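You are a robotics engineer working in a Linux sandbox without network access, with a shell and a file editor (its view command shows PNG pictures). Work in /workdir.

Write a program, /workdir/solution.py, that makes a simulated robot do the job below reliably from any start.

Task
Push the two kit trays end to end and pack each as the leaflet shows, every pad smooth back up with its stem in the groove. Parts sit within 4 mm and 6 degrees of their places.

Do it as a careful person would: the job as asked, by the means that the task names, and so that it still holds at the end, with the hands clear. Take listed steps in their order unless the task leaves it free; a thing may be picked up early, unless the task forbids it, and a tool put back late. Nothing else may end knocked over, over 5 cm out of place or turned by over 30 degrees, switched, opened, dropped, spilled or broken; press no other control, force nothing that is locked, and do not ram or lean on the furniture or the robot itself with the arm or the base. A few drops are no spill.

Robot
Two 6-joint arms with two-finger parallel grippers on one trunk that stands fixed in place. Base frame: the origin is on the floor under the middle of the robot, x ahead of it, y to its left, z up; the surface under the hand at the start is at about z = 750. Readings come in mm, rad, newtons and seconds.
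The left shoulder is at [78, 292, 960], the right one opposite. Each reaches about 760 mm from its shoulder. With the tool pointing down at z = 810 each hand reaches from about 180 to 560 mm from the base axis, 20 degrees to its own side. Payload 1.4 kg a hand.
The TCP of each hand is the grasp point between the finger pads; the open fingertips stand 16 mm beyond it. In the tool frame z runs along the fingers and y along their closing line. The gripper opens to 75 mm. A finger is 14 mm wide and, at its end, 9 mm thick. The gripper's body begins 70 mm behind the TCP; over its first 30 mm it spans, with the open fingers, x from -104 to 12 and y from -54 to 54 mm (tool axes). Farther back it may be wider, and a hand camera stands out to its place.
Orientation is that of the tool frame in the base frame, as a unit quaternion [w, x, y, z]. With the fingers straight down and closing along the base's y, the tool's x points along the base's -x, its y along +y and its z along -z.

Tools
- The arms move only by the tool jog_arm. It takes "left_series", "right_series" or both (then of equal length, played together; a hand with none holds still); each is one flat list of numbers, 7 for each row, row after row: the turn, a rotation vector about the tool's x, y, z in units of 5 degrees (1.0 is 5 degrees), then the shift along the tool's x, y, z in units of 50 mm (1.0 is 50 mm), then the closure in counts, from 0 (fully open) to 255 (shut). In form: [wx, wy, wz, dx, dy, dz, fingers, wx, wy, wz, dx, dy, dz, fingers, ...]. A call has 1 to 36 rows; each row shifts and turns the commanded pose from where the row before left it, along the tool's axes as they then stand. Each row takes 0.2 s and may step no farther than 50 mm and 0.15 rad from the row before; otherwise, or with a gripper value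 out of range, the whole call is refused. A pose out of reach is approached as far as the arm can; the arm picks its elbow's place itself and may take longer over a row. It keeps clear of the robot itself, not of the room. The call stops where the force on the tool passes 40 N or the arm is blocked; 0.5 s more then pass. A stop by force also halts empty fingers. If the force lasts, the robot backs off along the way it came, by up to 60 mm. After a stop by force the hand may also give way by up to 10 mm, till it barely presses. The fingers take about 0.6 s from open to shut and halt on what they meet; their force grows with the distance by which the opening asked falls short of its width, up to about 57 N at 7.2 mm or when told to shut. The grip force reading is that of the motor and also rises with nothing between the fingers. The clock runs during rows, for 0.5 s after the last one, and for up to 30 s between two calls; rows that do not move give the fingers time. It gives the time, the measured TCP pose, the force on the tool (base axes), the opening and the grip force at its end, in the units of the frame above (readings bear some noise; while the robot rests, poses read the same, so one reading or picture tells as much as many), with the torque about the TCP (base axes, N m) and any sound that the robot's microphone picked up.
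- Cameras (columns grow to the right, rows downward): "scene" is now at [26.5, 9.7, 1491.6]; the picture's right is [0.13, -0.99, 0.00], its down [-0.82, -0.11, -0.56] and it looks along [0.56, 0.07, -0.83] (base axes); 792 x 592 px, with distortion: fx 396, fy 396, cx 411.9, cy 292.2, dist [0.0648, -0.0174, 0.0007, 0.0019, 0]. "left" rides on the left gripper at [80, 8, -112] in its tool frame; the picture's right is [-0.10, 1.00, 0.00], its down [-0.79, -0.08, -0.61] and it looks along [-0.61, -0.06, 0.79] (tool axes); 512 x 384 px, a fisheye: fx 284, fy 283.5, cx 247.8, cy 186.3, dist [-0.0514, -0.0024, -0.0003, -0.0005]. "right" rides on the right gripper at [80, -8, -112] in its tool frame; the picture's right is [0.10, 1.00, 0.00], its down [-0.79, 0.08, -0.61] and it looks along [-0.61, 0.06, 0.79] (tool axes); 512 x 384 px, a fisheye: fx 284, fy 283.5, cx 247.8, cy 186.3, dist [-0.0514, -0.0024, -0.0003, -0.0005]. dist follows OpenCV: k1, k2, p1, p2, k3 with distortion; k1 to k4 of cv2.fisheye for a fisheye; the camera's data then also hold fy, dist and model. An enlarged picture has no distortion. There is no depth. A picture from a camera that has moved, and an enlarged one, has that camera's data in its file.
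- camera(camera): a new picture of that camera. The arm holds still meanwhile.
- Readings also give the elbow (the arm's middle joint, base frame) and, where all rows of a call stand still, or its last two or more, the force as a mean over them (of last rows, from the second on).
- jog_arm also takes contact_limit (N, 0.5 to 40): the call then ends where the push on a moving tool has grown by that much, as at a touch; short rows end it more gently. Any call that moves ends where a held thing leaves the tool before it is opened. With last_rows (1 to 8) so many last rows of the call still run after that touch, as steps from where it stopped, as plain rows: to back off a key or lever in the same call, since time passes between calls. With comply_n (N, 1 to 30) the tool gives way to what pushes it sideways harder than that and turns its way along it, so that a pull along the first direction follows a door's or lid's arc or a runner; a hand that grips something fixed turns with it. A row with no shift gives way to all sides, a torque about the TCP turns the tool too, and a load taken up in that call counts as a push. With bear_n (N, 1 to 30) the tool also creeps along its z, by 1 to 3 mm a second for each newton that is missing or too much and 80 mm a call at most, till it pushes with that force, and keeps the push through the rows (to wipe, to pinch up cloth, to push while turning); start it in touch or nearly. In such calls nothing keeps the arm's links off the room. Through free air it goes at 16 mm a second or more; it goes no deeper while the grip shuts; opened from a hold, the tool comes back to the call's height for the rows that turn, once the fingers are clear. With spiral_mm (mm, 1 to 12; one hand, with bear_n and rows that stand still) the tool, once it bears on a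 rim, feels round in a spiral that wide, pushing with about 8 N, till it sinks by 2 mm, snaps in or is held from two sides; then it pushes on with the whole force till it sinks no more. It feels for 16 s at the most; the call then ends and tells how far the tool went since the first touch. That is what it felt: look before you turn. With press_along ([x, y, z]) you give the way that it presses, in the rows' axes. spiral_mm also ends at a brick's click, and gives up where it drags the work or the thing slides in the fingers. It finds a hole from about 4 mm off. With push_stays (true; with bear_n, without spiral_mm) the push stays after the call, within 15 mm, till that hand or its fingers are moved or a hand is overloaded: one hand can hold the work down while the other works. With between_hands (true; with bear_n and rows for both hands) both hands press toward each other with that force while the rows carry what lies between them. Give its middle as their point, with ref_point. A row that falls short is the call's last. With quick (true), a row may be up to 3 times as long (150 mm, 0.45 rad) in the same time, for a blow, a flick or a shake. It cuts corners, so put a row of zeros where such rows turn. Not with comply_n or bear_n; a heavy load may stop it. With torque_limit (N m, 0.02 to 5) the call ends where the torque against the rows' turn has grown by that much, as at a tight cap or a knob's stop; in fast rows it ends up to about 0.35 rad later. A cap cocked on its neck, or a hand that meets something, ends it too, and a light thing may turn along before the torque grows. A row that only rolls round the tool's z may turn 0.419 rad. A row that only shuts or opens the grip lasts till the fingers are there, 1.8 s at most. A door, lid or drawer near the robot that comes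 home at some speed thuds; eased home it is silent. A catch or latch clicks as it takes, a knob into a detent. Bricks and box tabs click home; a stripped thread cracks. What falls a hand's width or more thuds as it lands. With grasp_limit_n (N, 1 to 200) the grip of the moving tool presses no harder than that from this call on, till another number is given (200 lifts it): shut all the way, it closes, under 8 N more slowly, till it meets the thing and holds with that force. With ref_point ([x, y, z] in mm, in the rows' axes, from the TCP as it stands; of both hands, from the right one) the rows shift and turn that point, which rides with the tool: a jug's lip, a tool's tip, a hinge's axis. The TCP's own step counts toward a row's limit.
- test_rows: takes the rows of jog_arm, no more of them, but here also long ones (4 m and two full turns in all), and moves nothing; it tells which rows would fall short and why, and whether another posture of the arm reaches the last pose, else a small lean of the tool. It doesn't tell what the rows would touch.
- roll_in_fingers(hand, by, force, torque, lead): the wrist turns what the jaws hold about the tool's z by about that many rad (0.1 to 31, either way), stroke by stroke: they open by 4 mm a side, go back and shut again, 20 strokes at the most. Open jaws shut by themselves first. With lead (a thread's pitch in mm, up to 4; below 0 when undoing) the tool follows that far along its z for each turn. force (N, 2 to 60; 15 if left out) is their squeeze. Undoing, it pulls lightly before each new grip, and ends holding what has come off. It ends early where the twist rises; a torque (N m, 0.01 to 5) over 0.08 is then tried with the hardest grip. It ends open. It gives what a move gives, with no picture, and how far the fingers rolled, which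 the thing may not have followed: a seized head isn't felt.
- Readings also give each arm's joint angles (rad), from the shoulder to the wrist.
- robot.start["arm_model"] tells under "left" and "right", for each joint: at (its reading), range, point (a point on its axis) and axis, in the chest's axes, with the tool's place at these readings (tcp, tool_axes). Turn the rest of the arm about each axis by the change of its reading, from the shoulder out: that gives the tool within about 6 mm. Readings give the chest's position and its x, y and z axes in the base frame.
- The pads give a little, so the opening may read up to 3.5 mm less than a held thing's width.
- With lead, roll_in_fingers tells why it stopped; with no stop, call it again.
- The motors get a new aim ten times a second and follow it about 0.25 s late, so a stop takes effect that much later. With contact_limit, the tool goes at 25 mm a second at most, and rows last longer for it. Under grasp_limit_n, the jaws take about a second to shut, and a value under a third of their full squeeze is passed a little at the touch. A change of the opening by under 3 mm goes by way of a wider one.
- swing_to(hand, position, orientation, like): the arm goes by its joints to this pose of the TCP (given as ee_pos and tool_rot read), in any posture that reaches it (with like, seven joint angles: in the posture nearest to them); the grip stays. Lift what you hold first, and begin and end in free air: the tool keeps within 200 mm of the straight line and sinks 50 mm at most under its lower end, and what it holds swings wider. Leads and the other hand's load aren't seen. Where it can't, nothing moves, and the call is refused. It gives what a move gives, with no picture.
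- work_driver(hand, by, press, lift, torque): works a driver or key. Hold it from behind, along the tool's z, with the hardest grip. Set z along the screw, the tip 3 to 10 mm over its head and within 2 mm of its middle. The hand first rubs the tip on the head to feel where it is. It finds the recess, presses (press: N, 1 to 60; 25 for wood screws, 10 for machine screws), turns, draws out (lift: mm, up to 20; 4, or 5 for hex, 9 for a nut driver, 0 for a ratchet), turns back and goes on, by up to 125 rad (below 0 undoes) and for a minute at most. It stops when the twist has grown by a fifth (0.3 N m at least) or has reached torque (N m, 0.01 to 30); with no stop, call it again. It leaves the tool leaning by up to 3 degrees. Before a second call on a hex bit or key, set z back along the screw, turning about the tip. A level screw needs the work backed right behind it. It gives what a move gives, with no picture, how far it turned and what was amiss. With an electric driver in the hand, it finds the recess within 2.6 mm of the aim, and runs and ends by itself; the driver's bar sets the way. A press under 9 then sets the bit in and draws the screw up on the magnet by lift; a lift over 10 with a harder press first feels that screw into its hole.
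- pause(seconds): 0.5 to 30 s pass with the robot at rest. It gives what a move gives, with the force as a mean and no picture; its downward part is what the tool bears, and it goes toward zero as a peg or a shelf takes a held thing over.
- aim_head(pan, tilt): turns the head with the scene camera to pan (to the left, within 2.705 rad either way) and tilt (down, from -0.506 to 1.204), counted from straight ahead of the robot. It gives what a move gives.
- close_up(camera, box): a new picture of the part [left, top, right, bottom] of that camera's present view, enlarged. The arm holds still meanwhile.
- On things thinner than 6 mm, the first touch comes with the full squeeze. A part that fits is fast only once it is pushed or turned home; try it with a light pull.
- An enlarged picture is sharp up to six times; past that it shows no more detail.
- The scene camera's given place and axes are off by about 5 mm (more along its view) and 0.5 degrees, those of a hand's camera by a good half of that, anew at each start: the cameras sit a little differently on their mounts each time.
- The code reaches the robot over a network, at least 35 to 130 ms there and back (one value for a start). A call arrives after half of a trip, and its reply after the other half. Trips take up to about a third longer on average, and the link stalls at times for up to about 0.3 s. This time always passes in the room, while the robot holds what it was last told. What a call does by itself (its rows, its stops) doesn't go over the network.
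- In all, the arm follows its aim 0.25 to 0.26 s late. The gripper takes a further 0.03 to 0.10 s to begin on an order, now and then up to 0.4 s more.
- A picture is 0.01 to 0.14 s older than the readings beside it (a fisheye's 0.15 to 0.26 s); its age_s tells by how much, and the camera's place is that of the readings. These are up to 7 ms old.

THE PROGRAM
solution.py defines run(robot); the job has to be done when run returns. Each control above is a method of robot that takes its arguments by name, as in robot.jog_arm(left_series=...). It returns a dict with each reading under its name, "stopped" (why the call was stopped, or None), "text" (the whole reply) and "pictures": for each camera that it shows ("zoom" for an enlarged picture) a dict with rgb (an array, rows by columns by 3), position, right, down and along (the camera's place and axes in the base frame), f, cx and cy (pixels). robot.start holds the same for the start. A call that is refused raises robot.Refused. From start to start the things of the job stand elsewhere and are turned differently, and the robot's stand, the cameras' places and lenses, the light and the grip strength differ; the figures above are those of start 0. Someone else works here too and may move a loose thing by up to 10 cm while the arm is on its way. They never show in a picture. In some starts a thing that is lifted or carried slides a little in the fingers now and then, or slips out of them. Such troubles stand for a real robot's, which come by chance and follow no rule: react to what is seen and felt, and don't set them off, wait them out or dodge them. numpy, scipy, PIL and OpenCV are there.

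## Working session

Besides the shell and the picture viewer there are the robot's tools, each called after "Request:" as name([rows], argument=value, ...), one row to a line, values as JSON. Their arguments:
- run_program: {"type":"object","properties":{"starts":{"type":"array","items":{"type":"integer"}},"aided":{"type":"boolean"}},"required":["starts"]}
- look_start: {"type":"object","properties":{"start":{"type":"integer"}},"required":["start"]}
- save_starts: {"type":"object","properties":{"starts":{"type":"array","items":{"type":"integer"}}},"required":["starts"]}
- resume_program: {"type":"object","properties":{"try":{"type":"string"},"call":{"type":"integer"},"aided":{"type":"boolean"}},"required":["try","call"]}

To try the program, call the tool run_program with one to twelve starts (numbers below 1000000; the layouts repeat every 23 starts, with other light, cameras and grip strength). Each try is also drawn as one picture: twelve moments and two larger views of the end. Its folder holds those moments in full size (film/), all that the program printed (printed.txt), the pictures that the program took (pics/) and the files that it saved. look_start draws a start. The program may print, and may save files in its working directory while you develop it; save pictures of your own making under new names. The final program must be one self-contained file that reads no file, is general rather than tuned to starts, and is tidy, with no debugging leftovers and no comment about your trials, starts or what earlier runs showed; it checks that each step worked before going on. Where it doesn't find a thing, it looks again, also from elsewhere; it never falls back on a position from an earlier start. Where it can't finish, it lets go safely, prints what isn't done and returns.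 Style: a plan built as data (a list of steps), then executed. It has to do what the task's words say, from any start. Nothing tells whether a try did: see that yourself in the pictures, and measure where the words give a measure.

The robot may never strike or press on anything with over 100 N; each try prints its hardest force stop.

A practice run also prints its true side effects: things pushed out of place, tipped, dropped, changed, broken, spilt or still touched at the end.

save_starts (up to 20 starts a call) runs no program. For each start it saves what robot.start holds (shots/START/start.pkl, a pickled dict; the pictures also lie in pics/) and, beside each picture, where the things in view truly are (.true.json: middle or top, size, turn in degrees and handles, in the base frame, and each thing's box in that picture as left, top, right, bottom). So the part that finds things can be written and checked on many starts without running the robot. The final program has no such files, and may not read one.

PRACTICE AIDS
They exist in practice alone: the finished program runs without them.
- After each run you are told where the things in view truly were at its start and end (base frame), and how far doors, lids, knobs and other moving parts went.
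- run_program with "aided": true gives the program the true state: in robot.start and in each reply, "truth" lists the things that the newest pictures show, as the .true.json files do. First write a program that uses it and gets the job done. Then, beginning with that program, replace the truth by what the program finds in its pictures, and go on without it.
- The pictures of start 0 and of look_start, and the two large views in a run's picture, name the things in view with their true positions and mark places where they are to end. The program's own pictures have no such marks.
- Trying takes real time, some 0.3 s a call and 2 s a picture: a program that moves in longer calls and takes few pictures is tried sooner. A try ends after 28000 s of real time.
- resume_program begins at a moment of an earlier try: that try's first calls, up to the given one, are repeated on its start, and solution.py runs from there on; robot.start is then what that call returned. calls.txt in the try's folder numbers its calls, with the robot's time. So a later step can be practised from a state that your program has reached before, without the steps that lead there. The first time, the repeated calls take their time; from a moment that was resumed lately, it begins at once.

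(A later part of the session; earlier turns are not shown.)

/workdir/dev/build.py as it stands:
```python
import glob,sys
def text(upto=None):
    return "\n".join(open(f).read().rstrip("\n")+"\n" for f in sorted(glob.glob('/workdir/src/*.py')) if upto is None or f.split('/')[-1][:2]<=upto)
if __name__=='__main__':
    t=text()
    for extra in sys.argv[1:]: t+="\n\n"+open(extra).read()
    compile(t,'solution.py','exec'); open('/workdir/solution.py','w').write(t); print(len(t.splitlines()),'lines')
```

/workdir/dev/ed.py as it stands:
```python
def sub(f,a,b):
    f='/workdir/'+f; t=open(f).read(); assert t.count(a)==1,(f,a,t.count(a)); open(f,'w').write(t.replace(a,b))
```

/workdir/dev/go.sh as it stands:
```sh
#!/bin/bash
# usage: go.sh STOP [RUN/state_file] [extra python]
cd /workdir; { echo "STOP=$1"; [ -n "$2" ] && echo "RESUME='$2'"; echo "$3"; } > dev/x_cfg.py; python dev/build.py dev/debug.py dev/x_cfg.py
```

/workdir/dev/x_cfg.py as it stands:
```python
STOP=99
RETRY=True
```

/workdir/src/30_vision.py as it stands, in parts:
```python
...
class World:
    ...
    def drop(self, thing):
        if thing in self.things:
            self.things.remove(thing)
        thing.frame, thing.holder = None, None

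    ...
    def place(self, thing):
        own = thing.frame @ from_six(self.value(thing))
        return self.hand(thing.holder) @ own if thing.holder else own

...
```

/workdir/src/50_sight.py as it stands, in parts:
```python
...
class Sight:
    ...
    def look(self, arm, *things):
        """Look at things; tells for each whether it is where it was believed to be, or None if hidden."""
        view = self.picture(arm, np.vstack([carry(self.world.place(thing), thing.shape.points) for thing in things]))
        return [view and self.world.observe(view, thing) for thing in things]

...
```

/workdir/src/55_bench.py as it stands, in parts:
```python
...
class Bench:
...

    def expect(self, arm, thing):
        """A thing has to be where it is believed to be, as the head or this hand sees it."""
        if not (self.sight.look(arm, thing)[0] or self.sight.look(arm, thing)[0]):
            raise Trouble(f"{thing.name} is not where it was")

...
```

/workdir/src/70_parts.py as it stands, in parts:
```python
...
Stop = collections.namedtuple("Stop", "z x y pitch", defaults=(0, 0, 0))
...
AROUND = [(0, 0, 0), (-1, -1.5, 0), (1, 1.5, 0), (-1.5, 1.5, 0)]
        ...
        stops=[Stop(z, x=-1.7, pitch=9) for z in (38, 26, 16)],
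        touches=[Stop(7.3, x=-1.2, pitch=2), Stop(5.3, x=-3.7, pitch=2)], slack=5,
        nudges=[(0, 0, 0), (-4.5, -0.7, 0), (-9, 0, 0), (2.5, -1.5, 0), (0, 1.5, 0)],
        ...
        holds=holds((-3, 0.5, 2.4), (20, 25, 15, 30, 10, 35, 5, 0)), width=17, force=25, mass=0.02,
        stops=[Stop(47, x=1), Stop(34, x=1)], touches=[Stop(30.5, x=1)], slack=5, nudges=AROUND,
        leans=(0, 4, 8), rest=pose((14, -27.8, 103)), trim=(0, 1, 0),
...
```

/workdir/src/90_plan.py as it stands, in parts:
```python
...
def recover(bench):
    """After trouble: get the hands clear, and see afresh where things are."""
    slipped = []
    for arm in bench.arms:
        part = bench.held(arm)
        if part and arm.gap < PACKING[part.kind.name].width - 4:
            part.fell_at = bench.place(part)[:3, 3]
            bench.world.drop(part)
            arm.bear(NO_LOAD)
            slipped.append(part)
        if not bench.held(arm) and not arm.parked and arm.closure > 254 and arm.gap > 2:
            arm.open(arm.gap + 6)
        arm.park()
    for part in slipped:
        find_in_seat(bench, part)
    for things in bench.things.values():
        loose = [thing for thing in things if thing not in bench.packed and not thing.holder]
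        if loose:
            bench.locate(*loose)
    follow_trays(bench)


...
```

```bash
cd /workdir; cp -r src src_bak_6; cd dev; python - <<'EOF'
from ed import sub
sub('src/70_parts.py',"stops=[Stop(47, x=1), Stop(34, x=1)], touches=[Stop(30.5, x=1)], slack=5, nudges=AROUND,",
 "stops=[Stop(z, x=1.5, y=-2.2) for z in (47, 34)], touches=[Stop(30.5, x=2, y=-1.1)], slack=5, nudges=AROUND,")
sub('src/70_parts.py',"touches=[Stop(7.3, x=-1.2, pitch=2), Stop(5.3, x=-3.7, pitch=2)], slack=5,",
 "touches=[Stop(7.3, x=-1.2, y=0.3, pitch=2), Stop(5.3, x=-3.7, y=0.7, pitch=2)], slack=5,")
sub('src/55_bench.py','''        """A thing has to be where it is believed to be, as the head or this hand sees it."""
        if not (self.sight.look(arm, thing)[0] or self.sight.look(arm, thing)[0]):
            raise''','''        """A thing has to be where it is believed to be, as this hand sees it."""
        if not (self.sight.look(arm, thing)[0] or self.sight.look(arm, thing)[0]):
            if thing not in self.trays:
                self.lose(thing)
            raise''')
sub('src/55_bench.py','''    def expect(self''','''    def lose(self, part):
        """A part is no longer where it was, and has to be searched for."""
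        part.fell_at = self.place(part)[:3, 3]
        self.world.drop(part)

    def expect(self''')
sub('src/90_plan.py','''            part.fell_at = bench.place(part)[:3, 3]
            bench.world.drop(part)
''','''            bench.lose(part)
''')
sub('src/90_plan.py','''    for things in bench.things.values():
        loose =''','''    busy = any(map(bench.held, bench.arms))
    for things in [bench.trays] if busy else bench.things.values():
        loose =''')
EOF
cd ..; grep -n "fell_at" src/*.py | cut -c1-160; sed -n 1,400p src/30_vision.py | grep -n "def \|class "
```

```text
src/30_vision.py:236:        self.frame, self.holder, self.origin, self.fell_at, self.failed_picks = None, None, None, None, []
src/55_bench.py:49:        part.fell_at = self.place(part)[:3, 3]
src/55_bench.py:75:        kinds = [lost[0].kind] + [fallen(thing.kind, thing.fell_at) for thing in lost if thing.fell_at is not None]
src/90_plan.py:35:        if not bench.content(tray, part.kind.name) and np.linalg.norm(seat[:2, 3] - part.fell_at[:2]) < 20:
4:class View:
7:    def __init__(self, picture, arm=None):
16:    def pixels(self, points):
33:    def shows(self, pixels, border=4):
39:    def tone(self, name):
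50:    def slope(self, name, blur):
60:def sample(image, pixels):
65:def crossing(planes, eye, rays, margin):
74:def outline(shape, relative, step):
101:def edges(view, shape, relative, others, margin=2.0, border=4):
120:def nearest_edge(tone, pixels, normals, reach):
134:def scatter(view, shape, relative, spread, others):
162:def register(view, shape, relative, spread, others):
191:def search(view, eye, shape, resting, region, headings, count):
231:class Thing:
234:    def __init__(self, name, shape, kind=None):
239:class World:
246:    def __init__(self):
251:    def add_arm(self, arm):
258:    def forget(self, key, spread):
267:    def loosen(self, key, spread, pivot=None):
275:    def fade(self, arm, travel):
283:    def put(self, thing, frame, spread, holder=None):
291:    def shift(self, thing, frame, spread):
296:    def drop(self, thing):
301:    def value(self, key):
304:    def warp(self, arm, angles):
312:    def hand(self, arm):
315:    def eye(self, view):
320:    def place(self, thing):
324:    def relative(self, view, thing):
330:    def sensitivity(self, view, thing, about_pose):
344:    def match(self, view, thing, slack=0.0):
351:    def around(self, view, thing):
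357:    def observe(self, view, thing):
369:    def learn(self, view, thing, fit):
```

```bash
cd /workdir; sed -n 175,379p src/30_vision.py
```

```text
        if len(points) < 12:
            return Fit(relative, None, None, 0, 0)
        gap, contrast = nearest_edge(tone, pixels, normals, reach)
        rows, step = np.einsum("ni,nij->nj", normals, jacobian), np.zeros(6)
        for _ in range(4):
            miss = gap - rows @ step
            weight = np.clip(contrast / 0.06, 0, 1) ** 2 / (1 + (miss / max(noise, reach / 5)) ** 2) ** 2
            weight *= shape.step / 12 / noise ** 2
            information, pull = rows.T @ (rows * weight[:, None]), rows.T @ (weight * gap)
            step = np.linalg.solve(information + prior, pull - prior @ offset)
        offset = to_six(from_six(offset) @ from_six(step))
    found = (np.abs(gap - rows @ step) < max(2.2 * noise, 1.1)) & (contrast > 0.03)
    return Fit(relative @ from_six(offset), information, pull - information @ step, found.mean(),
               len(found) * shape.step)


def search(view, eye, shape, resting, region, headings, count):
    """The best few poses, with scores, of a shape that lies anywhere in a region (xs, ys).

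    The picture is redrawn as if the camera looked straight down, so that a shift of the
    thing is a shift of its outline.
    """
    level, cell = carry(resting, shape.middle)[2], 0.7 * shape.step
    rim = np.linalg.norm(shape.points - shape.middle, axis=1).max() * 1.3 + 8
    xs, ys = (np.arange(high + rim, low - rim, -cell) for low, high in region)
    ground = np.stack(np.broadcast_arrays(xs[:, None], ys, level), -1)
    pixels = view.pixels(carry(inverse(eye), ground))
    flat_view = View({"rgb": sample(view.rgb, pixels), "f": (eye[2, 3] - level) / cell,
                      "cx": (ys[0] - eye[1, 3]) / cell, "cy": (xs[0] - eye[0, 3]) / cell, "position": eye[:3, 3],
                      "right": (0, -1, 0), "down": (-1, 0, 0), "along": (0, 0, -1)})
    slope = flat_view.slope(shape.tone, 1.0) * view.shows(pixels)[..., None].astype(np.float32)
    border, middle = int(rim / cell), np.array([len(ys) // 2, len(xs) // 2])
    rows, columns = len(xs) - 2 * border, len(ys) - 2 * border
    scores = np.zeros((len(headings), rows, columns), np.float32)
    for score, turn in zip(scores, headings):
        frame = flat(xs[middle[1]], ys[middle[0]], 0, turn) @ resting
        _, where, normals, _ = edges(flat_view, shape, inverse(flat_view.given) @ frame, [], border=-1e4)
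        keep = np.linspace(0, len(where) - 1, 70).astype(int)
        for (u, v), normal in zip(np.clip(where[keep] - middle + border, 0, 2 * border).round().astype(int),
                                  normals[keep].astype(np.float32)):
            patch = slope[v:v + rows, u:u + columns]
            match = np.maximum(patch[..., 0] * -normal[0] - patch[..., 1] * normal[1], 0)
            score += match * match / 70
    found, best, apart = [], scores.max(0), 0.35 * np.ptp(shape.points, axis=0)[:2] + 5
    places = ground[border:border + rows, border:border + columns]
    for _ in range(count):
        row, column = np.unravel_index(best.argmax(), best.shape)
        turn = headings[scores[:, row, column].argmax()]
        frame = flat(*places[row, column, :2], 0, turn)
        found.append((frame @ resting, best[row, column]))
        best[(np.abs(carry(inverse(frame), places)[..., :2]) < apart).all(-1)] = 0
    return found


# ---------------------------------------------------------------- what the robot believes

class Thing:
    """Something with a shape; its pose counts from the base, or from the hand that holds it."""

    def __init__(self, name, shape, kind=None):
        self.name, self.shape, self.kind = name, shape, kind
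        self.frame, self.holder, self.origin, self.fell_at, self.failed_picks = None, None, None, None, []


class World:
    """One Kalman filter over the errors of the cameras and arms and the poses of all things."""

    JOINT_ERROR = np.array([0.6, 1.0, 1.5, 3.0, 3.0, 3.0]) * DEG
    JOINT_SAG = np.array([0.01, 0.1, 0.1, 0.6, 0.6, 0.3]) * DEG
    PLAY = sigmas(0.9, 0.25)

    def __init__(self):
        self.mean, self.cov, self.blocks = np.zeros(0), np.zeros((0, 0)), {}
        self.things, self.arms = [], []
        self.forget("scene", sigmas((3.5, 3.5, 6), 0.5))

    def add_arm(self, arm):
        self.arms.append(arm)
        for part, spread in (("joints", self.JOINT_ERROR), ("sag", self.JOINT_SAG), ("stand", sigmas(1.5, 0.1)),
                             ("play", self.PLAY), ("mount", sigmas(2.0, 0.25))):
            self.forget((arm, part), spread)
        self.put(arm.fingers, self.hand(arm), sigmas(0.1, 0.05), arm)

    def forget(self, key, spread):
        """Start six numbers of the state afresh."""
        if key not in self.blocks:
            self.blocks[key] = np.arange(6) + len(self.mean)
            self.mean, self.cov = np.pad(self.mean, (0, 6)), np.pad(self.cov, (0, 6))
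        block = self.blocks[key]
        self.mean[block], self.cov[block], self.cov[:, block] = 0, 0, 0
        self.cov[block, block] = spread ** 2

    def loosen(self, key, spread, pivot=None):
        """Allow for an unknown move, along and about the axes of a pivot."""
        root = np.diag(spread)
        if pivot is not None:
            turn = pivot[:3, :3]
            root = np.block([[turn, np.cross(pivot[:3, 3], turn.T).T], [np.zeros((3, 3)), turn]]) @ root
        self.cov[np.ix_(self.blocks[key], self.blocks[key])] += root @ root.T

    def fade(self, arm, travel):
        """An arm's play changes as it moves."""
        block, kept = self.blocks[arm, "play"], math.exp(-travel / 200)
        self.mean[block] *= kept
        self.cov[block] *= kept
        self.cov[:, block] *= kept
        self.loosen((arm, "play"), self.PLAY * math.sqrt(1 - kept ** 2))

    def put(self, thing, frame, spread, holder=None):
        """Take a thing to be at a pose in the base frame; a held thing's spread counts at the TCP."""
        if thing not in self.things:
            self.things.append(thing)
        thing.frame, thing.holder = inverse(self.hand(holder)) @ frame if holder else frame, holder
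        self.forget(thing, 0 * spread)
        self.loosen(thing, spread, inverse(thing.frame) if holder else None)

    def shift(self, thing, frame, spread):
        """Take a loose thing to have moved to about this pose."""
        thing.frame = frame @ inverse(from_six(self.value(thing)))
        self.loosen(thing, spread)

    def drop(self, thing):
        if thing in self.things:
            self.things.remove(thing)
        thing.frame, thing.holder = None, None

    def value(self, key):
        return self.mean[self.blocks[key]]

    def warp(self, arm, angles):
        """What turns a hand's reading into its true pose, at these joint readings."""
        bent = angles + self.value((arm, "joints")) + self.value((arm, "sag")) * arm.chain.weight(angles, arm.load)
        stand, play = self.value((arm, "stand")), self.value((arm, "play"))
        tool = arm.chain.forward(bent)
        tool = moved(tool, stand[:3] + np.cross(stand[3:], tool[:3, 3] - arm.chain.points[0]), stand[3:])
        return moved(tool, play[:3], play[3:]) @ inverse(arm.chain.forward(angles))

    def hand(self, arm):
        return self.warp(arm, arm.angles) @ arm.reading

    def eye(self, view):
        if view.arm:
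            return self.hand(view.arm) @ view.arm.mount @ from_six(self.value((view.arm, "mount")))
        return view.given @ from_six(self.value("scene"))

    def place(self, thing):
        own = thing.frame @ from_six(self.value(thing))
        return self.hand(thing.holder) @ own if thing.holder else own

    def relative(self, view, thing):
        if view.arm and thing.holder is view.arm:
            mount = view.arm.mount @ from_six(self.value((view.arm, "mount")))
            return inverse(mount) @ thing.frame @ from_six(self.value(thing))
        return inverse(self.eye(view)) @ self.place(thing)

    def sensitivity(self, view, thing, about_pose):
        """A thing's pose in a view, counted from about_pose, and its Jacobian by the state."""
        keys = [thing, (view.arm, "mount") if view.arm else "scene"]
        for arm in {view.arm} ^ {thing.holder}:
            keys += [(arm, part) for part in ("joints", "sag", "stand", "play")] if arm else []
        back = inverse(about_pose)
        here = to_six(back @ self.relative(view, thing))
        jacobian = np.zeros((6, len(self.mean)))
        for index in np.concatenate([self.blocks[key] for key in keys]):
            self.mean[index] += 1e-3
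            jacobian[:, index] = (to_six(back @ self.relative(view, thing)) - here) / 1e-3
            self.mean[index] -= 1e-3
        return here, jacobian

    def match(self, view, thing, slack=0.0):
        """Fit a thing in a picture, near where it is believed to be."""
        expected = self.relative(view, thing)
        jacobian = self.sensitivity(view, thing, expected)[1]
        spread = jacobian @ self.cov @ jacobian.T + np.diag(sigmas(slack, slack / 2) ** 2)
        return register(view, thing.shape, expected, spread, self.around(view, thing))

    def around(self, view, thing):
        """All that may hide a thing in a view, as shapes with their poses."""
        others = [(other.shape, self.relative(view, other)) for other in self.things if other is not thing]
        back = inverse(self.eye(view))
        return others + [(shape, back @ frame) for arm in self.arms if arm is not view.arm for shape, frame in arm.limbs()]

    def observe(self, view, thing):
        """Find a thing in a picture and learn from it: True, False if it isn't there, None if it is hidden."""
        fit = self.match(view, thing)
        if fit.length < thing.shape.length * (0.6 if fit.share > 0.9 else 1):
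            return None
        if fit.share < thing.shape.share + 0.15:
            fit = max(fit, self.match(view, thing, 2.0), key=lambda each: each.share)
        if fit.share < thing.shape.share:
            return False
        self.learn(view, thing, fit)
        return True

    def learn(self, view, thing, fit):
        soften = np.linalg.inv(np.eye(6) + fit.information @ np.diag(sigmas(0.15, 0.08) ** 2))
        information, pull, before = soften @ fit.information, soften @ fit.pull, self.mean.copy()
        for _ in range(3):
            here, jacobian = self.sensitivity(view, thing, fit.pose)
            shared = self.cov @ jacobian.T
            gain = shared @ np.linalg.inv(np.eye(6) + information @ jacobian @ shared)
            self.mean = before + gain @ (pull - information @ (here + jacobian @ (before - self.mean)))
        self.cov -= gain @ information @ shared.T
        self.cov = (self.cov + self.cov.T) / 2
```

```bash
cd /workdir; dev/go.sh 99 "" "RETRY=True"; cd dev; timeout 500 python mock.py 3 2>&1 | tail -5
```

```text
2169 lines
3 calls 304 rows 2569 p p p p p p post:l23/38 post:r27/38 link:r13/8 link:r13/24 link:r32/12 pad:l42/30 pad:l16/45 pouch:r11/20 pouch:r15/20 skip skip cable:r18/30 cable:l29/20 cable:r39/20 skip skip skip skip skip skip
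```

Request:
run_program(starts=[74,75,76,77,78,79,81,82,83,84,85,86], aided=true)

```text
start 74: the program ran to its end; ended at 940 s after 787 calls; force stops 0; side effects: none; picture: runs/082_start74/film.png
truly, at the start (base frame, mm): kit post middle [518.0, 49.0, 804.0], turned 0.0 degrees; kit link arm middle [287.0, -462.0, 764.0], turned -93.0 degrees; kit charging pad middle [333.0, 330.0, 788.0], turned -97.0 degrees; kit screw pouch middle [491.0, -481.0, 771.0], turned -95.0 degrees; kit cable bundle middle [384.0, -471.0, 764.0], turned -97.0 degrees; kit tray middle [324.0, -230.0, 801.0], turned -82.0 degrees; kit post middle [518.0, -196.0, 804.0], turned 0.0 degrees; kit link arm middle [335.0, -466.0, 764.0], turned -96.0 degrees; kit charging pad middle [477.0, 306.0, 788.0], turned -102.0 degrees; kit screw pouch middle [541.0, -485.0, 771.0], turned -95.0 degrees; kit cable bundle middle [440.0, -476.0, 764.0], turned -94.0 degrees; kit tray middle [338.0, 80.0, 801.0], turned -90.0 degrees; post rest middle [508.0, -75.0, 775.0], turned -90.0 degrees; pad rest middle [406.0, 318.0, 767.0], turned -100.0 degrees; small parts board middle [406.0, -473.0, 759.0], turned -95.0 degrees; leaflet middle [669.0, -59.0, 1017.0], turned -89.0 degrees
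truly, at the end (base frame, mm): kit post middle [331.0, 108.0, 805.0], turned -2.0 degrees; kit link arm middle [373.0, -170.0, 832.0], turned -92.0 degrees; kit charging pad middle [339.0, 79.0, 849.0], turned -91.0 degrees; kit screw pouch middle [306.0, 32.0, 836.0], turned -3.0 degrees; kit cable bundle middle [354.0, 193.0, 827.0], turned -3.0 degrees; kit tray middle [329.0, -129.0, 801.0], turned -91.0 degrees; kit post middle [325.0, -124.0, 805.0], turned -2.0 degrees; kit link arm middle [380.0, 65.0, 832.0], turned -91.0 degrees; kit charging pad middle [332.0, -157.0, 849.0], turned -91.0 degrees; kit screw pouch middle [300.0, -203.0, 837.0], turned -2.0 degrees; kit cable bundle middle [348.0, -41.0, 827.0], turned -1.0 degrees; kit tray middle [335.0, 106.0, 801.0], turned -91.0 degrees; small parts board middle [405.0, -473.0, 759.0], turned -95.0 degrees; pad rest middle [406.0, 318.0, 767.0], turned -100.0 degrees
VISION missed 1 post head
== end call 787 t 940 real 1887

start 75: the program ran to its end; ended at 940 s after 735 calls; force stops 0; side effects: none; picture: runs/082_start75/film.png
truly, at the start (base frame, mm): kit post middle [568.0, 49.0, 804.0], turned 0.0 degrees; kit link arm middle [322.0, -461.0, 764.0], turned 85.0 degrees; kit charging pad middle [392.0, 323.0, 788.0], turned -86.0 degrees; kit screw pouch middle [524.0, -441.0, 771.0], turned -88.0 degrees; kit cable bundle middle [423.0, -429.0, 764.0], turned 94.0 degrees; kit tray middle [393.0, -209.0, 801.0], turned -82.0 degrees; kit post middle [568.0, -196.0, 804.0], turned 0.0 degrees; kit link arm middle [368.0, -446.0, 764.0], turned -89.0 degrees; kit charging pad middle [537.0, 327.0, 788.0], turned -91.0 degrees; kit screw pouch middle [574.0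, -439.0, 771.0], turned -88.0 degrees; kit cable bundle middle [473.0, -443.0, 764.0], turned -87.0 degrees; kit tray middle [385.0, 94.0, 801.0], turned -102.0 degrees; post rest middle [558.0, -75.0, 775.0], turned -90.0 degrees; pad rest middle [465.0, 325.0, 767.0], turned -89.0 degrees; small parts board middle [440.0, -444.0, 759.0], turned -88.0 degrees; leaflet middle [715.0, -70.0, 1017.0], turned -90.0 degrees
truly, at the end (base frame, mm): kit post middle [382.0, 113.0, 805.0], turned -1.0 degrees; kit link arm middle [429.0, 68.0, 832.0], turned -91.0 degrees; kit charging pad middle [388.0, 90.0, 855.0], turned -85.0 degrees; kit screw pouch middle [358.0, 34.0, 836.0], turned 1.0 degrees; kit cable bundle middle [403.0, 197.0, 827.0], turned 1.0 degrees; kit tray middle [383.0, -124.0, 801.0], turned -90.0 degrees; kit post middle [379.0, -122.0, 805.0], turned 0.0 degrees; kit link arm middle [427.0, -165.0, 832.0], turned -90.0 degrees; kit charging pad middle [388.0, -150.0, 849.0], turned -90.0 degrees; kit screw pouch middle [355.0, -201.0, 836.0], turned -2.0 degrees; kit cable bundle middle [401.0, -36.0, 827.0], turned -1.0 degrees; kit tray middle [386.0, 111.0, 801.0], turned -90.0 degrees; small parts board middle [439.0, -444.0, 759.0], turned -88.0 degrees; pad rest middle [465.0, 325.0, 767.0], turned -89.0 degrees
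== end call 735 t 940 real 1779

start 76: the program ran to its end; ended at 822 s after 660 calls; force stops 0; side effects: none; picture: runs/082_start76/film.png
truly, at the start (base frame, mm): kit post middle [518.0, 49.0, 804.0], turned 0.0 degrees; kit link arm middle [272.0, -480.0, 764.0], turned -92.0 degrees; kit charging pad middle [347.0, 339.0, 788.0], turned -101.0 degrees; kit screw pouch middle [477.0, -494.0, 771.0], turned -94.0 degrees; kit cable bundle middle [370.0, -487.0, 764.0], turned -96.0 degrees; kit tray middle [360.0, -229.0, 801.0], turned -91.0 degrees; kit post middle [518.0, -196.0, 804.0], turned 0.0 degrees; kit link arm middle [320.0, -483.0, 764.0], turned -95.0 degrees; kit charging pad middle [488.0, 305.0, 788.0], turned -106.0 degrees; kit screw pouch middle [526.0, -498.0, 771.0], turned -94.0 degrees; kit cable bundle middle [420.0, -513.0, 764.0], turned 74.0 degrees; kit tray middle [338.0, 80.0, 801.0], turned -90.0 degrees; post rest middle [508.0, -75.0, 775.0], turned -90.0 degrees; pad rest middle [418.0, 322.0, 767.0], turned -104.0 degrees; leaflet middle [662.0, -77.0, 1017.0], turned -90.0 degrees; small parts board middle [392.0, -489.0, 759.0], turned -94.0 degrees
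truly, at the end (base frame, mm): kit post middle [336.0, 112.0, 805.0], turned -1.0 degrees; kit link arm middle [380.0, -167.0, 832.0], turned -91.0 degrees; kit charging pad middle [343.0, 84.0, 849.0], turned -91.0 degrees; kit screw pouch middle [310.0, 33.0, 836.0], turned -1.0 degrees; kit cable bundle middle [356.0, 196.0, 827.0], turned 3.0 degrees; kit tray middle [336.0, -127.0, 801.0], turned -91.0 degrees; kit post middle [332.0, -125.0, 805.0], turned -1.0 degrees; kit link arm middle [382.0, 69.0, 832.0], turned -90.0 degrees; kit charging pad middle [339.0, -155.0, 849.0], turned -91.0 degrees; kit screw pouch middle [308.0, -202.0, 836.0], turned 0.0 degrees; kit cable bundle middle [353.0, -38.0, 827.0], turned 0.0 degrees; kit tray middle [338.0, 110.0, 801.0], turned -91.0 degrees; small parts board middle [392.0, -489.0, 759.0], turned -94.0 degrees; pad rest middle [418.0, 322.0, 767.0], turned -104.0 degrees
VISION missed 1 post head
== end call 660 t 821 real 1570

start 77: the program ran to its end; ended at 915 s after 732 calls; force stops 0; side effects: none; picture: runs/082_start77/film.png
truly, at the start (base frame, mm): kit post middle [568.0, 49.0, 804.0], turned 0.0 degrees; kit link arm middle [327.0, -457.0, 764.0], turned -98.0 degrees; kit charging pad middle [401.0, 310.0, 788.0], turned -84.0 degrees; kit screw pouch middle [529.0, -492.0, 771.0], turned -100.0 degrees; kit cable bundle middle [423.0, -474.0, 764.0], turned -102.0 degrees; kit tray middle [416.0, -172.0, 801.0], turned -93.0 degrees; kit post middle [568.0, -196.0, 804.0], turned 0.0 degrees; kit link arm middle [374.0, -465.0, 764.0], turned -101.0 degrees; kit charging pad middle [545.0, 318.0, 788.0], turned -89.0 degrees; kit screw pouch middle [578.0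, -501.0, 771.0], turned -100.0 degrees; kit cable bundle middle [478.0, -484.0, 764.0], turned -99.0 degrees; kit tray middle [350.0, 106.0, 801.0], turned 91.0 degrees; small parts board middle [445.0, -478.0, 759.0], turned -100.0 degrees; pad rest middle [474.0, 314.0, 767.0], turned -87.0 degrees; post rest middle [558.0, -75.0, 775.0], turned -90.0 degrees
truly, at the end (base frame, mm): kit post middle [372.0, 112.0, 805.0], turned 0.0 degrees; kit link arm middle [424.0, -166.0, 832.0], turned -89.0 degrees; kit charging pad middle [380.0, 84.0, 849.0], turned -88.0 degrees; kit screw pouch middle [351.0, 34.0, 836.0], turned 1.0 degrees; kit cable bundle middle [390.0, 199.0, 827.0], turned 4.0 degrees; kit tray middle [380.0, -126.0, 801.0], turned -89.0 degrees; kit post middle [376.0, -121.0, 805.0], turned 0.0 degrees; kit link arm middle [420.0, 72.0, 832.0], turned -89.0 degrees; kit charging pad middle [384.0, -155.0, 849.0], turned -90.0 degrees; kit screw pouch middle [354.0, -203.0, 836.0], turned 1.0 degrees; kit cable bundle middle [396.0, -39.0, 827.0], turned 1.0 degrees; kit tray middle [375.0, 111.0, 801.0], turned -89.0 degrees; small parts board middle [444.0, -478.0, 759.0], turned -100.0 degrees; pad rest middle [474.0, 314.0, 767.0], turned -87.0 degrees
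== end call 732 t 915 real 1743

start 78: the program ran to its end; ended at 892 s after 707 calls; force stops 0; side effects: none; picture: runs/082_start78/film.png
truly, at the start (base frame, mm): kit post middle [568.0, 200.0, 804.0], turned 0.0 degrees; kit link arm middle [319.0, -351.0, 764.0], turned -84.0 degrees; kit charging pad middle [379.0, 477.0, 788.0], turned -82.0 degrees; kit screw pouch middle [524.0, -338.0, 771.0], turned -86.0 degrees; kit cable bundle middle [417.0, -345.0, 764.0], turned -88.0 degrees; kit tray middle [371.0, -44.0, 801.0], turned -105.0 degrees; kit post middle [568.0, -45.0, 804.0], turned 0.0 degrees; kit link arm middle [367.0, -348.0, 764.0], turned -87.0 degrees; kit charging pad middle [524.0, 490.0, 788.0], turned -87.0 degrees; kit screw pouch middle [574.0, -335.0, 771.0], turned -86.0 degrees; kit cable bundle middle [473.0, -342.0, 764.0], turned -85.0 degrees; kit tray middle [388.0, 230.0, 801.0], turned -90.0 degrees; small parts board middle [439.0, -344.0, 759.0], turned -86.0 degrees; pad rest middle [452.0, 483.0, 767.0], turned -85.0 degrees; post rest middle [558.0, 75.0, 775.0], turned -90.0 degrees; leaflet middle [715.0, 80.0, 1017.0], turned -90.0 degrees
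truly, at the end (base frame, mm): kit post middle [383.0, 156.0, 805.0], turned 1.0 degrees; kit link arm middle [438.0, -122.0, 832.0], turned -88.0 degrees; kit charging pad middle [392.0, 124.0, 849.0], turned -88.0 degrees; kit screw pouch middle [362.0, 76.0, 836.0], turned 2.0 degrees; kit cable bundle middle [401.0, 239.0, 827.0], turned 4.0 degrees; kit tray middle [393.0, -81.0, 801.0], turned -88.0 degrees; kit post middle [391.0, -79.0, 805.0], turned 1.0 degrees; kit link arm middle [432.0, 112.0, 832.0], turned -88.0 degrees; kit charging pad middle [397.0, -109.0, 849.0], turned -88.0 degrees; kit screw pouch middle [368.0, -157.0, 836.0], turned 2.0 degrees; kit cable bundle middle [408.0, 8.0, 827.0], turned 2.0 degrees; kit tray middle [387.0, 153.0, 801.0], turned -88.0 degrees; pad rest middle [452.0, 483.0, 767.0], turned -85.0 degrees; small parts board middle [439.0, -344.0, 759.0], turned -86.0 degrees
== end call 707 t 892 real 1718

start 79: the program ran to its end; ended at 969 s after 769 calls; force stops 0; side effects: none; picture: runs/082_start79/film.png
truly, at the start (base frame, mm): kit post middle [618.0, 149.0, 804.0], turned 0.0 degrees; kit link arm middle [364.0, -348.0, 764.0], turned -86.0 degrees; kit charging pad middle [444.0, 463.0, 788.0], turned -111.0 degrees; kit screw pouch middle [569.0, -343.0, 771.0], turned -88.0 degrees; kit cable bundle middle [462.0, -346.0, 764.0], turned -90.0 degrees; kit tray middle [444.0, -115.0, 801.0], turned -85.0 degrees; kit post middle [618.0, -96.0, 804.0], turned 0.0 degrees; kit link arm middle [412.0, -347.0, 764.0], turned -89.0 degrees; kit charging pad middle [577.0, 404.0, 788.0], turned -116.0 degrees; kit screw pouch middle [619.0, -342.0, 771.0], turned -88.0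 degrees; kit cable bundle middle [518.0, -345.0, 764.0], turned -87.0 degrees; kit tray middle [438.0, 180.0, 801.0], turned -90.0 degrees; small parts board middle [484.0, -345.0, 759.0], turned -88.0 degrees; post rest middle [608.0, 25.0, 775.0], turned -90.0 degrees; pad rest middle [511.0, 433.0, 767.0], turned -114.0 degrees
truly, at the end (base frame, mm): kit post middle [434.0, 151.0, 805.0], turned 1.0 degrees; kit link arm middle [487.0, -126.0, 832.0], turned -89.0 degrees; kit charging pad middle [448.0, -117.0, 849.0], turned -89.0 degrees; kit screw pouch middle [413.0, 72.0, 836.0], turned -2.0 degrees; kit cable bundle middle [454.0, 238.0, 827.0], turned 1.0 degrees; kit tray middle [443.0, -89.0, 801.0], turned -89.0 degrees; kit post middle [439.0, -84.0, 805.0], turned 0.0 degrees; kit link arm middle [483.0, 110.0, 832.0], turned -89.0 degrees; kit charging pad middle [444.0, 123.0, 849.0], turned -88.0 degrees; kit screw pouch middle [417.0, -165.0, 836.0], turned 1.0 degrees; kit cable bundle middle [458.0, -2.0, 827.0], turned 1.0 degrees; kit tray middle [438.0, 149.0, 801.0], turned -89.0 degrees; pad rest middle [511.0, 433.0, 767.0], turned -114.0 degrees; small parts board middle [484.0, -345.0, 759.0], turned -89.0 degrees
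== end call 769 t 969 real 1831

start 81: the program ran to its end; ended at 898 s after 757 calls; force stops 0; side effects: none; picture: runs/082_start81/film.png
truly, at the start (base frame, mm): kit post middle [518.0, 99.0, 804.0], turned 0.0 degrees; kit link arm middle [272.0, -450.0, 764.0], turned -84.0 degrees; kit charging pad middle [340.0, 376.0, 788.0], turned -90.0 degrees; kit screw pouch middle [477.0, -437.0, 771.0], turned -86.0 degrees; kit cable bundle middle [370.0, -444.0, 764.0], turned -88.0 degrees; kit tray middle [344.0, -180.0, 801.0], turned -84.0 degrees; kit post middle [518.0, -146.0, 804.0], turned 0.0 degrees; kit link arm middle [320.0, -446.0, 764.0], turned -87.0 degrees; kit charging pad middle [484.0, 369.0, 788.0], turned -95.0 degrees; kit screw pouch middle [527.0, -433.0, 771.0], turned -86.0 degrees; kit cable bundle middle [426.0, -440.0, 764.0], turned -85.0 degrees; kit tray middle [338.0, 130.0, 801.0], turned -90.0 degrees; post rest middle [508.0, -25.0, 775.0], turned -90.0 degrees; pad rest middle [413.0, 372.0, 767.0], turned -93.0 degrees; leaflet middle [662.0, -17.0, 1017.0], turned -89.0 degrees; small parts board middle [392.0, -442.0, 759.0], turned -86.0 degrees
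truly, at the end (base frame, mm): kit post middle [333.0, 133.0, 805.0], turned 0.0 degrees; kit link arm middle [382.0, -148.0, 832.0], turned -90.0 degrees; kit charging pad middle [342.0, 103.0, 849.0], turned -90.0 degrees; kit screw pouch middle [310.0, 55.0, 836.0], turned 0.0 degrees; kit cable bundle middle [354.0, 216.0, 827.0], turned 2.0 degrees; kit tray middle [337.0, -108.0, 801.0], turned -90.0 degrees; kit post middle [333.0, -106.0, 805.0], turned 0.0 degrees; kit link arm middle [382.0, 89.0, 832.0], turned -90.0 degrees; kit charging pad middle [341.0, -135.0, 849.0], turned -89.0 degrees; kit screw pouch middle [311.0, -183.0, 836.0], turned 0.0 degrees; kit cable bundle middle [352.0, -21.0, 827.0], turned 3.0 degrees; kit tray middle [337.0, 130.0, 801.0], turned -90.0 degrees; small parts board middle [392.0, -442.0, 759.0], turned -86.0 degrees; pad rest middle [413.0, 372.0, 767.0], turned -93.0 degrees
== end call 757 t 898 real 1799

start 82: the program ran to its end; ended at 982 s after 790 calls; force stops 0; side effects: none; picture: runs/082_start82/film.png
truly, at the start (base frame, mm): kit post middle [618.0, 49.0, 804.0], turned 0.0 degrees; kit link arm middle [370.0, -494.0, 764.0], turned -83.0 degrees; kit charging pad middle [447.0, 323.0, 788.0], turned -93.0 degrees; kit screw pouch middle [574.0, -477.0, 771.0], turned -85.0 degrees; kit cable bundle middle [467.0, -486.0, 764.0], turned -87.0 degrees; kit tray middle [450.0, -257.0, 801.0], turned -92.0 degrees; kit post middle [618.0, -196.0, 804.0], turned 0.0 degrees; kit link arm middle [417.0, -490.0, 764.0], turned -86.0 degrees; kit charging pad middle [592.0, 309.0, 788.0], turned -98.0 degrees; kit screw pouch middle [624.0, -472.0, 771.0], turned -85.0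 degrees; kit cable bundle middle [523.0, -481.0, 764.0], turned -84.0 degrees; kit tray middle [438.0, 80.0, 801.0], turned -90.0 degrees; small parts board middle [489.0, -484.0, 759.0], turned -85.0 degrees; pad rest middle [520.0, 316.0, 767.0], turned -96.0 degrees
truly, at the end (base frame, mm): kit post middle [434.0, 114.0, 805.0], turned -3.0 degrees; kit link arm middle [472.0, -169.0, 832.0], turned -92.0 degrees; kit charging pad middle [440.0, 82.0, 849.0], turned -92.0 degrees; kit screw pouch middle [406.0, 34.0, 836.0], turned 0.0 degrees; kit cable bundle middle [448.0, -40.0, 827.0], turned -1.0 degrees; kit tray middle [429.0, -126.0, 801.0], turned -91.0 degrees; kit post middle [425.0, -124.0, 805.0], turned -2.0 degrees; kit link arm middle [480.0, 66.0, 832.0], turned -91.0 degrees; kit charging pad middle [433.0, -155.0, 849.0], turned -91.0 degrees; kit screw pouch middle [400.0, -204.0, 836.0], turned 1.0 degrees; kit cable bundle middle [457.0, 197.0, 827.0], turned -2.0 degrees; kit tray middle [437.0, 110.0, 801.0], turned -92.0 degrees; small parts board middle [489.0, -484.0, 759.0], turned -85.0 degrees
== end call 790 t 981 real 1891

start 83: the program ran to its end; ended at 923 s after 735 calls; force stops 0; side effects: none; picture: runs/082_start83/film.png
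truly, at the start (base frame, mm): kit post middle [568.0, 99.0, 804.0], turned 0.0 degrees; kit link arm middle [341.0, -391.0, 764.0], turned -90.0 degrees; kit charging pad middle [367.0, 382.0, 788.0], turned -79.0 degrees; kit screw pouch middle [546.0, -399.0, 771.0], turned -92.0 degrees; kit cable bundle middle [439.0, -395.0, 764.0], turned -94.0 degrees; kit tray middle [397.0, -136.0, 801.0], turned -80.0 degrees; kit post middle [568.0, -146.0, 804.0], turned 0.0 degrees; kit link arm middle [389.0, -393.0, 764.0], turned -93.0 degrees; kit charging pad middle [511.0, 402.0, 788.0], turned -84.0 degrees; kit screw pouch middle [596.0, -401.0, 771.0], turned -92.0 degrees; kit cable bundle middle [495.0, -397.0, 764.0], turned -91.0 degrees; kit tray middle [401.0, 154.0, 801.0], turned 90.0 degrees; small parts board middle [461.0, -396.0, 759.0], turned -92.0 degrees; pad rest middle [439.0, 392.0, 767.0], turned -82.0 degrees; post rest middle [558.0, -25.0, 775.0], turned -90.0 degrees
truly, at the end (base frame, mm): kit post middle [383.0, 153.0, 805.0], turned -2.0 degrees; kit link arm middle [422.0, -125.0, 832.0], turned -91.0 degrees; kit charging pad middle [388.0, 122.0, 849.0], turned -91.0 degrees; kit screw pouch middle [356.0, 73.0, 836.0], turned 0.0 degrees; kit cable bundle middle [402.0, 239.0, 828.0], turned 0.0 degrees; kit tray middle [379.0, -84.0, 801.0], turned -91.0 degrees; kit post middle [376.0, -83.0, 805.0], turned -2.0 degrees; kit link arm middle [429.0, 111.0, 832.0], turned -91.0 degrees; kit charging pad middle [383.0, -111.0, 849.0], turned -91.0 degrees; kit screw pouch middle [350.0, -160.0, 836.0], turned 0.0 degrees; kit cable bundle middle [397.0, 3.0, 827.0], turned -1.0 degrees; kit tray middle [384.0, 151.0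, 801.0], turned -91.0 degrees; pad rest middle [439.0, 392.0, 767.0], turned -82.0 degrees; small parts board middle [461.0, -396.0, 759.0], turned -92.0 degrees
== end call 735 t 923 real 1686

start 84: the program ran to its end; ended at 1072 s after 871 calls; force stops 0; side effects: none; picture: runs/082_start84/film.png
truly, at the start (base frame, mm): kit post middle [518.0, 150.0, 804.0], turned 0.0 degrees; kit link arm middle [281.0, -416.0, 764.0], turned -81.0 degrees; kit charging pad middle [330.0, 424.0, 788.0], turned -83.0 degrees; kit screw pouch middle [484.0, -392.0, 771.0], turned -83.0 degrees; kit cable bundle middle [378.0, -405.0, 764.0], turned -85.0 degrees; kit tray middle [360.0, -159.0, 801.0], turned -86.0 degrees; kit post middle [518.0, -95.0, 804.0], turned 0.0 degrees; kit link arm middle [328.0, -410.0, 764.0], turned -84.0 degrees; kit charging pad middle [474.0, 436.0, 788.0], turned -88.0 degrees; kit screw pouch middle [534.0, -387.0, 771.0], turned -83.0 degrees; kit cable bundle middle [434.0, -398.0, 764.0], turned -82.0 degrees; kit tray middle [338.0, 180.0, 801.0], turned -90.0 degrees; small parts board middle [400.0, -402.0, 759.0], turned -83.0 degrees; post rest middle [508.0, 25.0, 775.0], turned -90.0 degrees; leaflet middle [666.0, 44.0, 1017.0], turned -90.0 degrees; pad rest middle [402.0, 430.0, 767.0], turned -86.0 degrees
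truly, at the end (base frame, mm): kit post middle [334.0, 155.0, 805.0], turned 0.0 degrees; kit link arm middle [382.0, -126.0, 832.0], turned -90.0 degrees; kit charging pad middle [340.0, 126.0, 849.0], turned -89.0 degrees; kit screw pouch middle [309.0, 75.0, 836.0], turned 0.0 degrees; kit cable bundle middle [356.0, 4.0, 827.0], turned 0.0 degrees; kit tray middle [338.0, -84.0, 801.0], turned -90.0 degrees; kit post middle [334.0, -82.0, 805.0], turned -1.0 degrees; kit link arm middle [379.0, 113.0, 832.0], turned -90.0 degrees; kit charging pad middle [343.0, -111.0, 849.0], turned -90.0 degrees; kit screw pouch middle [310.0, -158.0, 836.0], turned 0.0 degrees; kit cable bundle middle [352.0, 240.0, 827.0], turned 2.0 degrees; kit tray middle [336.0, 153.0, 801.0], turned -90.0 degrees; pad rest middle [402.0, 430.0, 767.0], turned -86.0 degrees; small parts board middle [399.0, -402.0, 759.0], turned -83.0 degrees
== end call 871 t 1071 real 1965

start 85: the program ran to its end; ended at 1011 s after 770 calls; force stops 0; side effects: none; picture: runs/082_start85/film.png
truly, at the start (base frame, mm): kit post middle [618.0, 150.0, 804.0], turned 0.0 degrees; kit link arm middle [388.0, -355.0, 764.0], turned -88.0 degrees; kit charging pad middle [427.0, 395.0, 788.0], turned -71.0 degrees; kit screw pouch middle [593.0, -355.0, 771.0], turned -90.0 degrees; kit cable bundle middle [486.0, -355.0, 764.0], turned -92.0 degrees; kit tray middle [446.0, -120.0, 801.0], turned -82.0 degrees; kit post middle [618.0, -95.0, 804.0], turned 0.0 degrees; kit link arm middle [436.0, -355.0, 764.0], turned -91.0 degrees; kit charging pad middle [567.0, 436.0, 788.0], turned -76.0 degrees; kit screw pouch middle [643.0, -355.0, 771.0], turned -90.0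 degrees; kit cable bundle middle [542.0, -355.0, 764.0], turned -89.0 degrees; kit tray middle [438.0, 180.0, 801.0], turned -90.0 degrees; small parts board middle [508.0, -355.0, 759.0], turned -90.0 degrees; pad rest middle [498.0, 416.0, 767.0], turned -74.0 degrees; post rest middle [608.0, 25.0, 775.0], turned -90.0 degrees
truly, at the end (base frame, mm): kit post middle [437.0, 151.0, 805.0], turned -1.0 degrees; kit link arm middle [485.0, -129.0, 832.0], turned -91.0 degrees; kit charging pad middle [447.0, 121.0, 849.0], turned -91.0 degrees; kit screw pouch middle [414.0, 72.0, 837.0], turned 0.0 degrees; kit cable bundle middle [459.0, 236.0, 827.0], turned 1.0 degrees; kit tray middle [440.0, -86.0, 801.0], turned -90.0 degrees; kit post middle [439.0, -82.0, 805.0], turned 0.0 degrees; kit link arm middle [485.0, 108.0, 832.0], turned -90.0 degrees; kit charging pad middle [445.0, -115.0, 849.0], turned -89.0 degrees; kit screw pouch middle [414.0, -163.0, 835.0], turned 1.0 degrees; kit cable bundle middle [457.0, 1.0, 827.0], turned 1.0 degrees; kit tray middle [441.0, 149.0, 801.0], turned -90.0 degrees; pad rest middle [498.0, 416.0, 767.0], turned -74.0 degrees; small parts board middle [507.0, -356.0, 759.0], turned -90.0 degrees
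VISION wrong post 2 20 180
== end call 770 t 1010 real 1916

start 86: the program ran to its end; ended at 1070 s after 871 calls; force stops 0; side effects: none; picture: runs/082_start86/film.png
truly, at the start (base frame, mm): kit post middle [618.0, 149.0, 804.0], turned 0.0 degrees; kit link arm middle [388.0, -355.0, 764.0], turned -88.0 degrees; kit charging pad middle [436.0, 418.0, 788.0], turned -96.0 degrees; kit screw pouch middle [593.0, -355.0, 771.0], turned -90.0 degrees; kit cable bundle middle [486.0, -355.0, 764.0], turned -92.0 degrees; kit tray middle [426.0, -117.0, 801.0], turned -85.0 degrees; kit post middle [618.0, -96.0, 804.0], turned 0.0 degrees; kit link arm middle [436.0, -355.0, 764.0], turned -91.0 degrees; kit charging pad middle [580.0, 396.0, 788.0], turned -101.0 degrees; kit screw pouch middle [643.0, -355.0, 771.0], turned -90.0 degrees; kit cable bundle middle [553.0, -365.0, 764.0], turned -97.0 degrees; kit tray middle [438.0, 180.0, 801.0], turned -90.0 degrees; small parts board middle [508.0, -355.0, 759.0], turned -90.0 degrees; pad rest middle [509.0, 407.0, 767.0], turned -99.0 degrees; post rest middle [608.0, 25.0, 775.0], turned -90.0 degrees
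truly, at the end (base frame, mm): kit post middle [428.0, 147.0, 805.0], turned 1.0 degrees; kit link arm middle [485.0, -129.0, 832.0], turned -88.0 degrees; kit charging pad middle [436.0, 119.0, 849.0], turned -89.0 degrees; kit screw pouch middle [406.0, 67.0, 836.0], turned 1.0 degrees; kit cable bundle middle [447.0, 233.0, 827.0], turned 4.0 degrees; kit tray middle [440.0, -90.0, 801.0], turned -88.0 degrees; kit post middle [438.0, -87.0, 805.0], turned 3.0 degrees; kit link arm middle [477.0, 109.0, 832.0], turned -89.0 degrees; kit charging pad middle [446.0, -118.0, 849.0], turned -88.0 degrees; kit screw pouch middle [416.0, -169.0, 836.0], turned 3.0 degrees; kit cable bundle middle [454.0, 0.0, 827.0], turned 4.0 degrees; kit tray middle [432.0, 146.0, 801.0], turned -89.0 degrees; pad rest middle [509.0, 407.0, 767.0], turned -99.0 degrees; small parts board middle [508.0, -355.0, 759.0], turned -90.0 degrees
== end call 871 t 1070 real 2122
```

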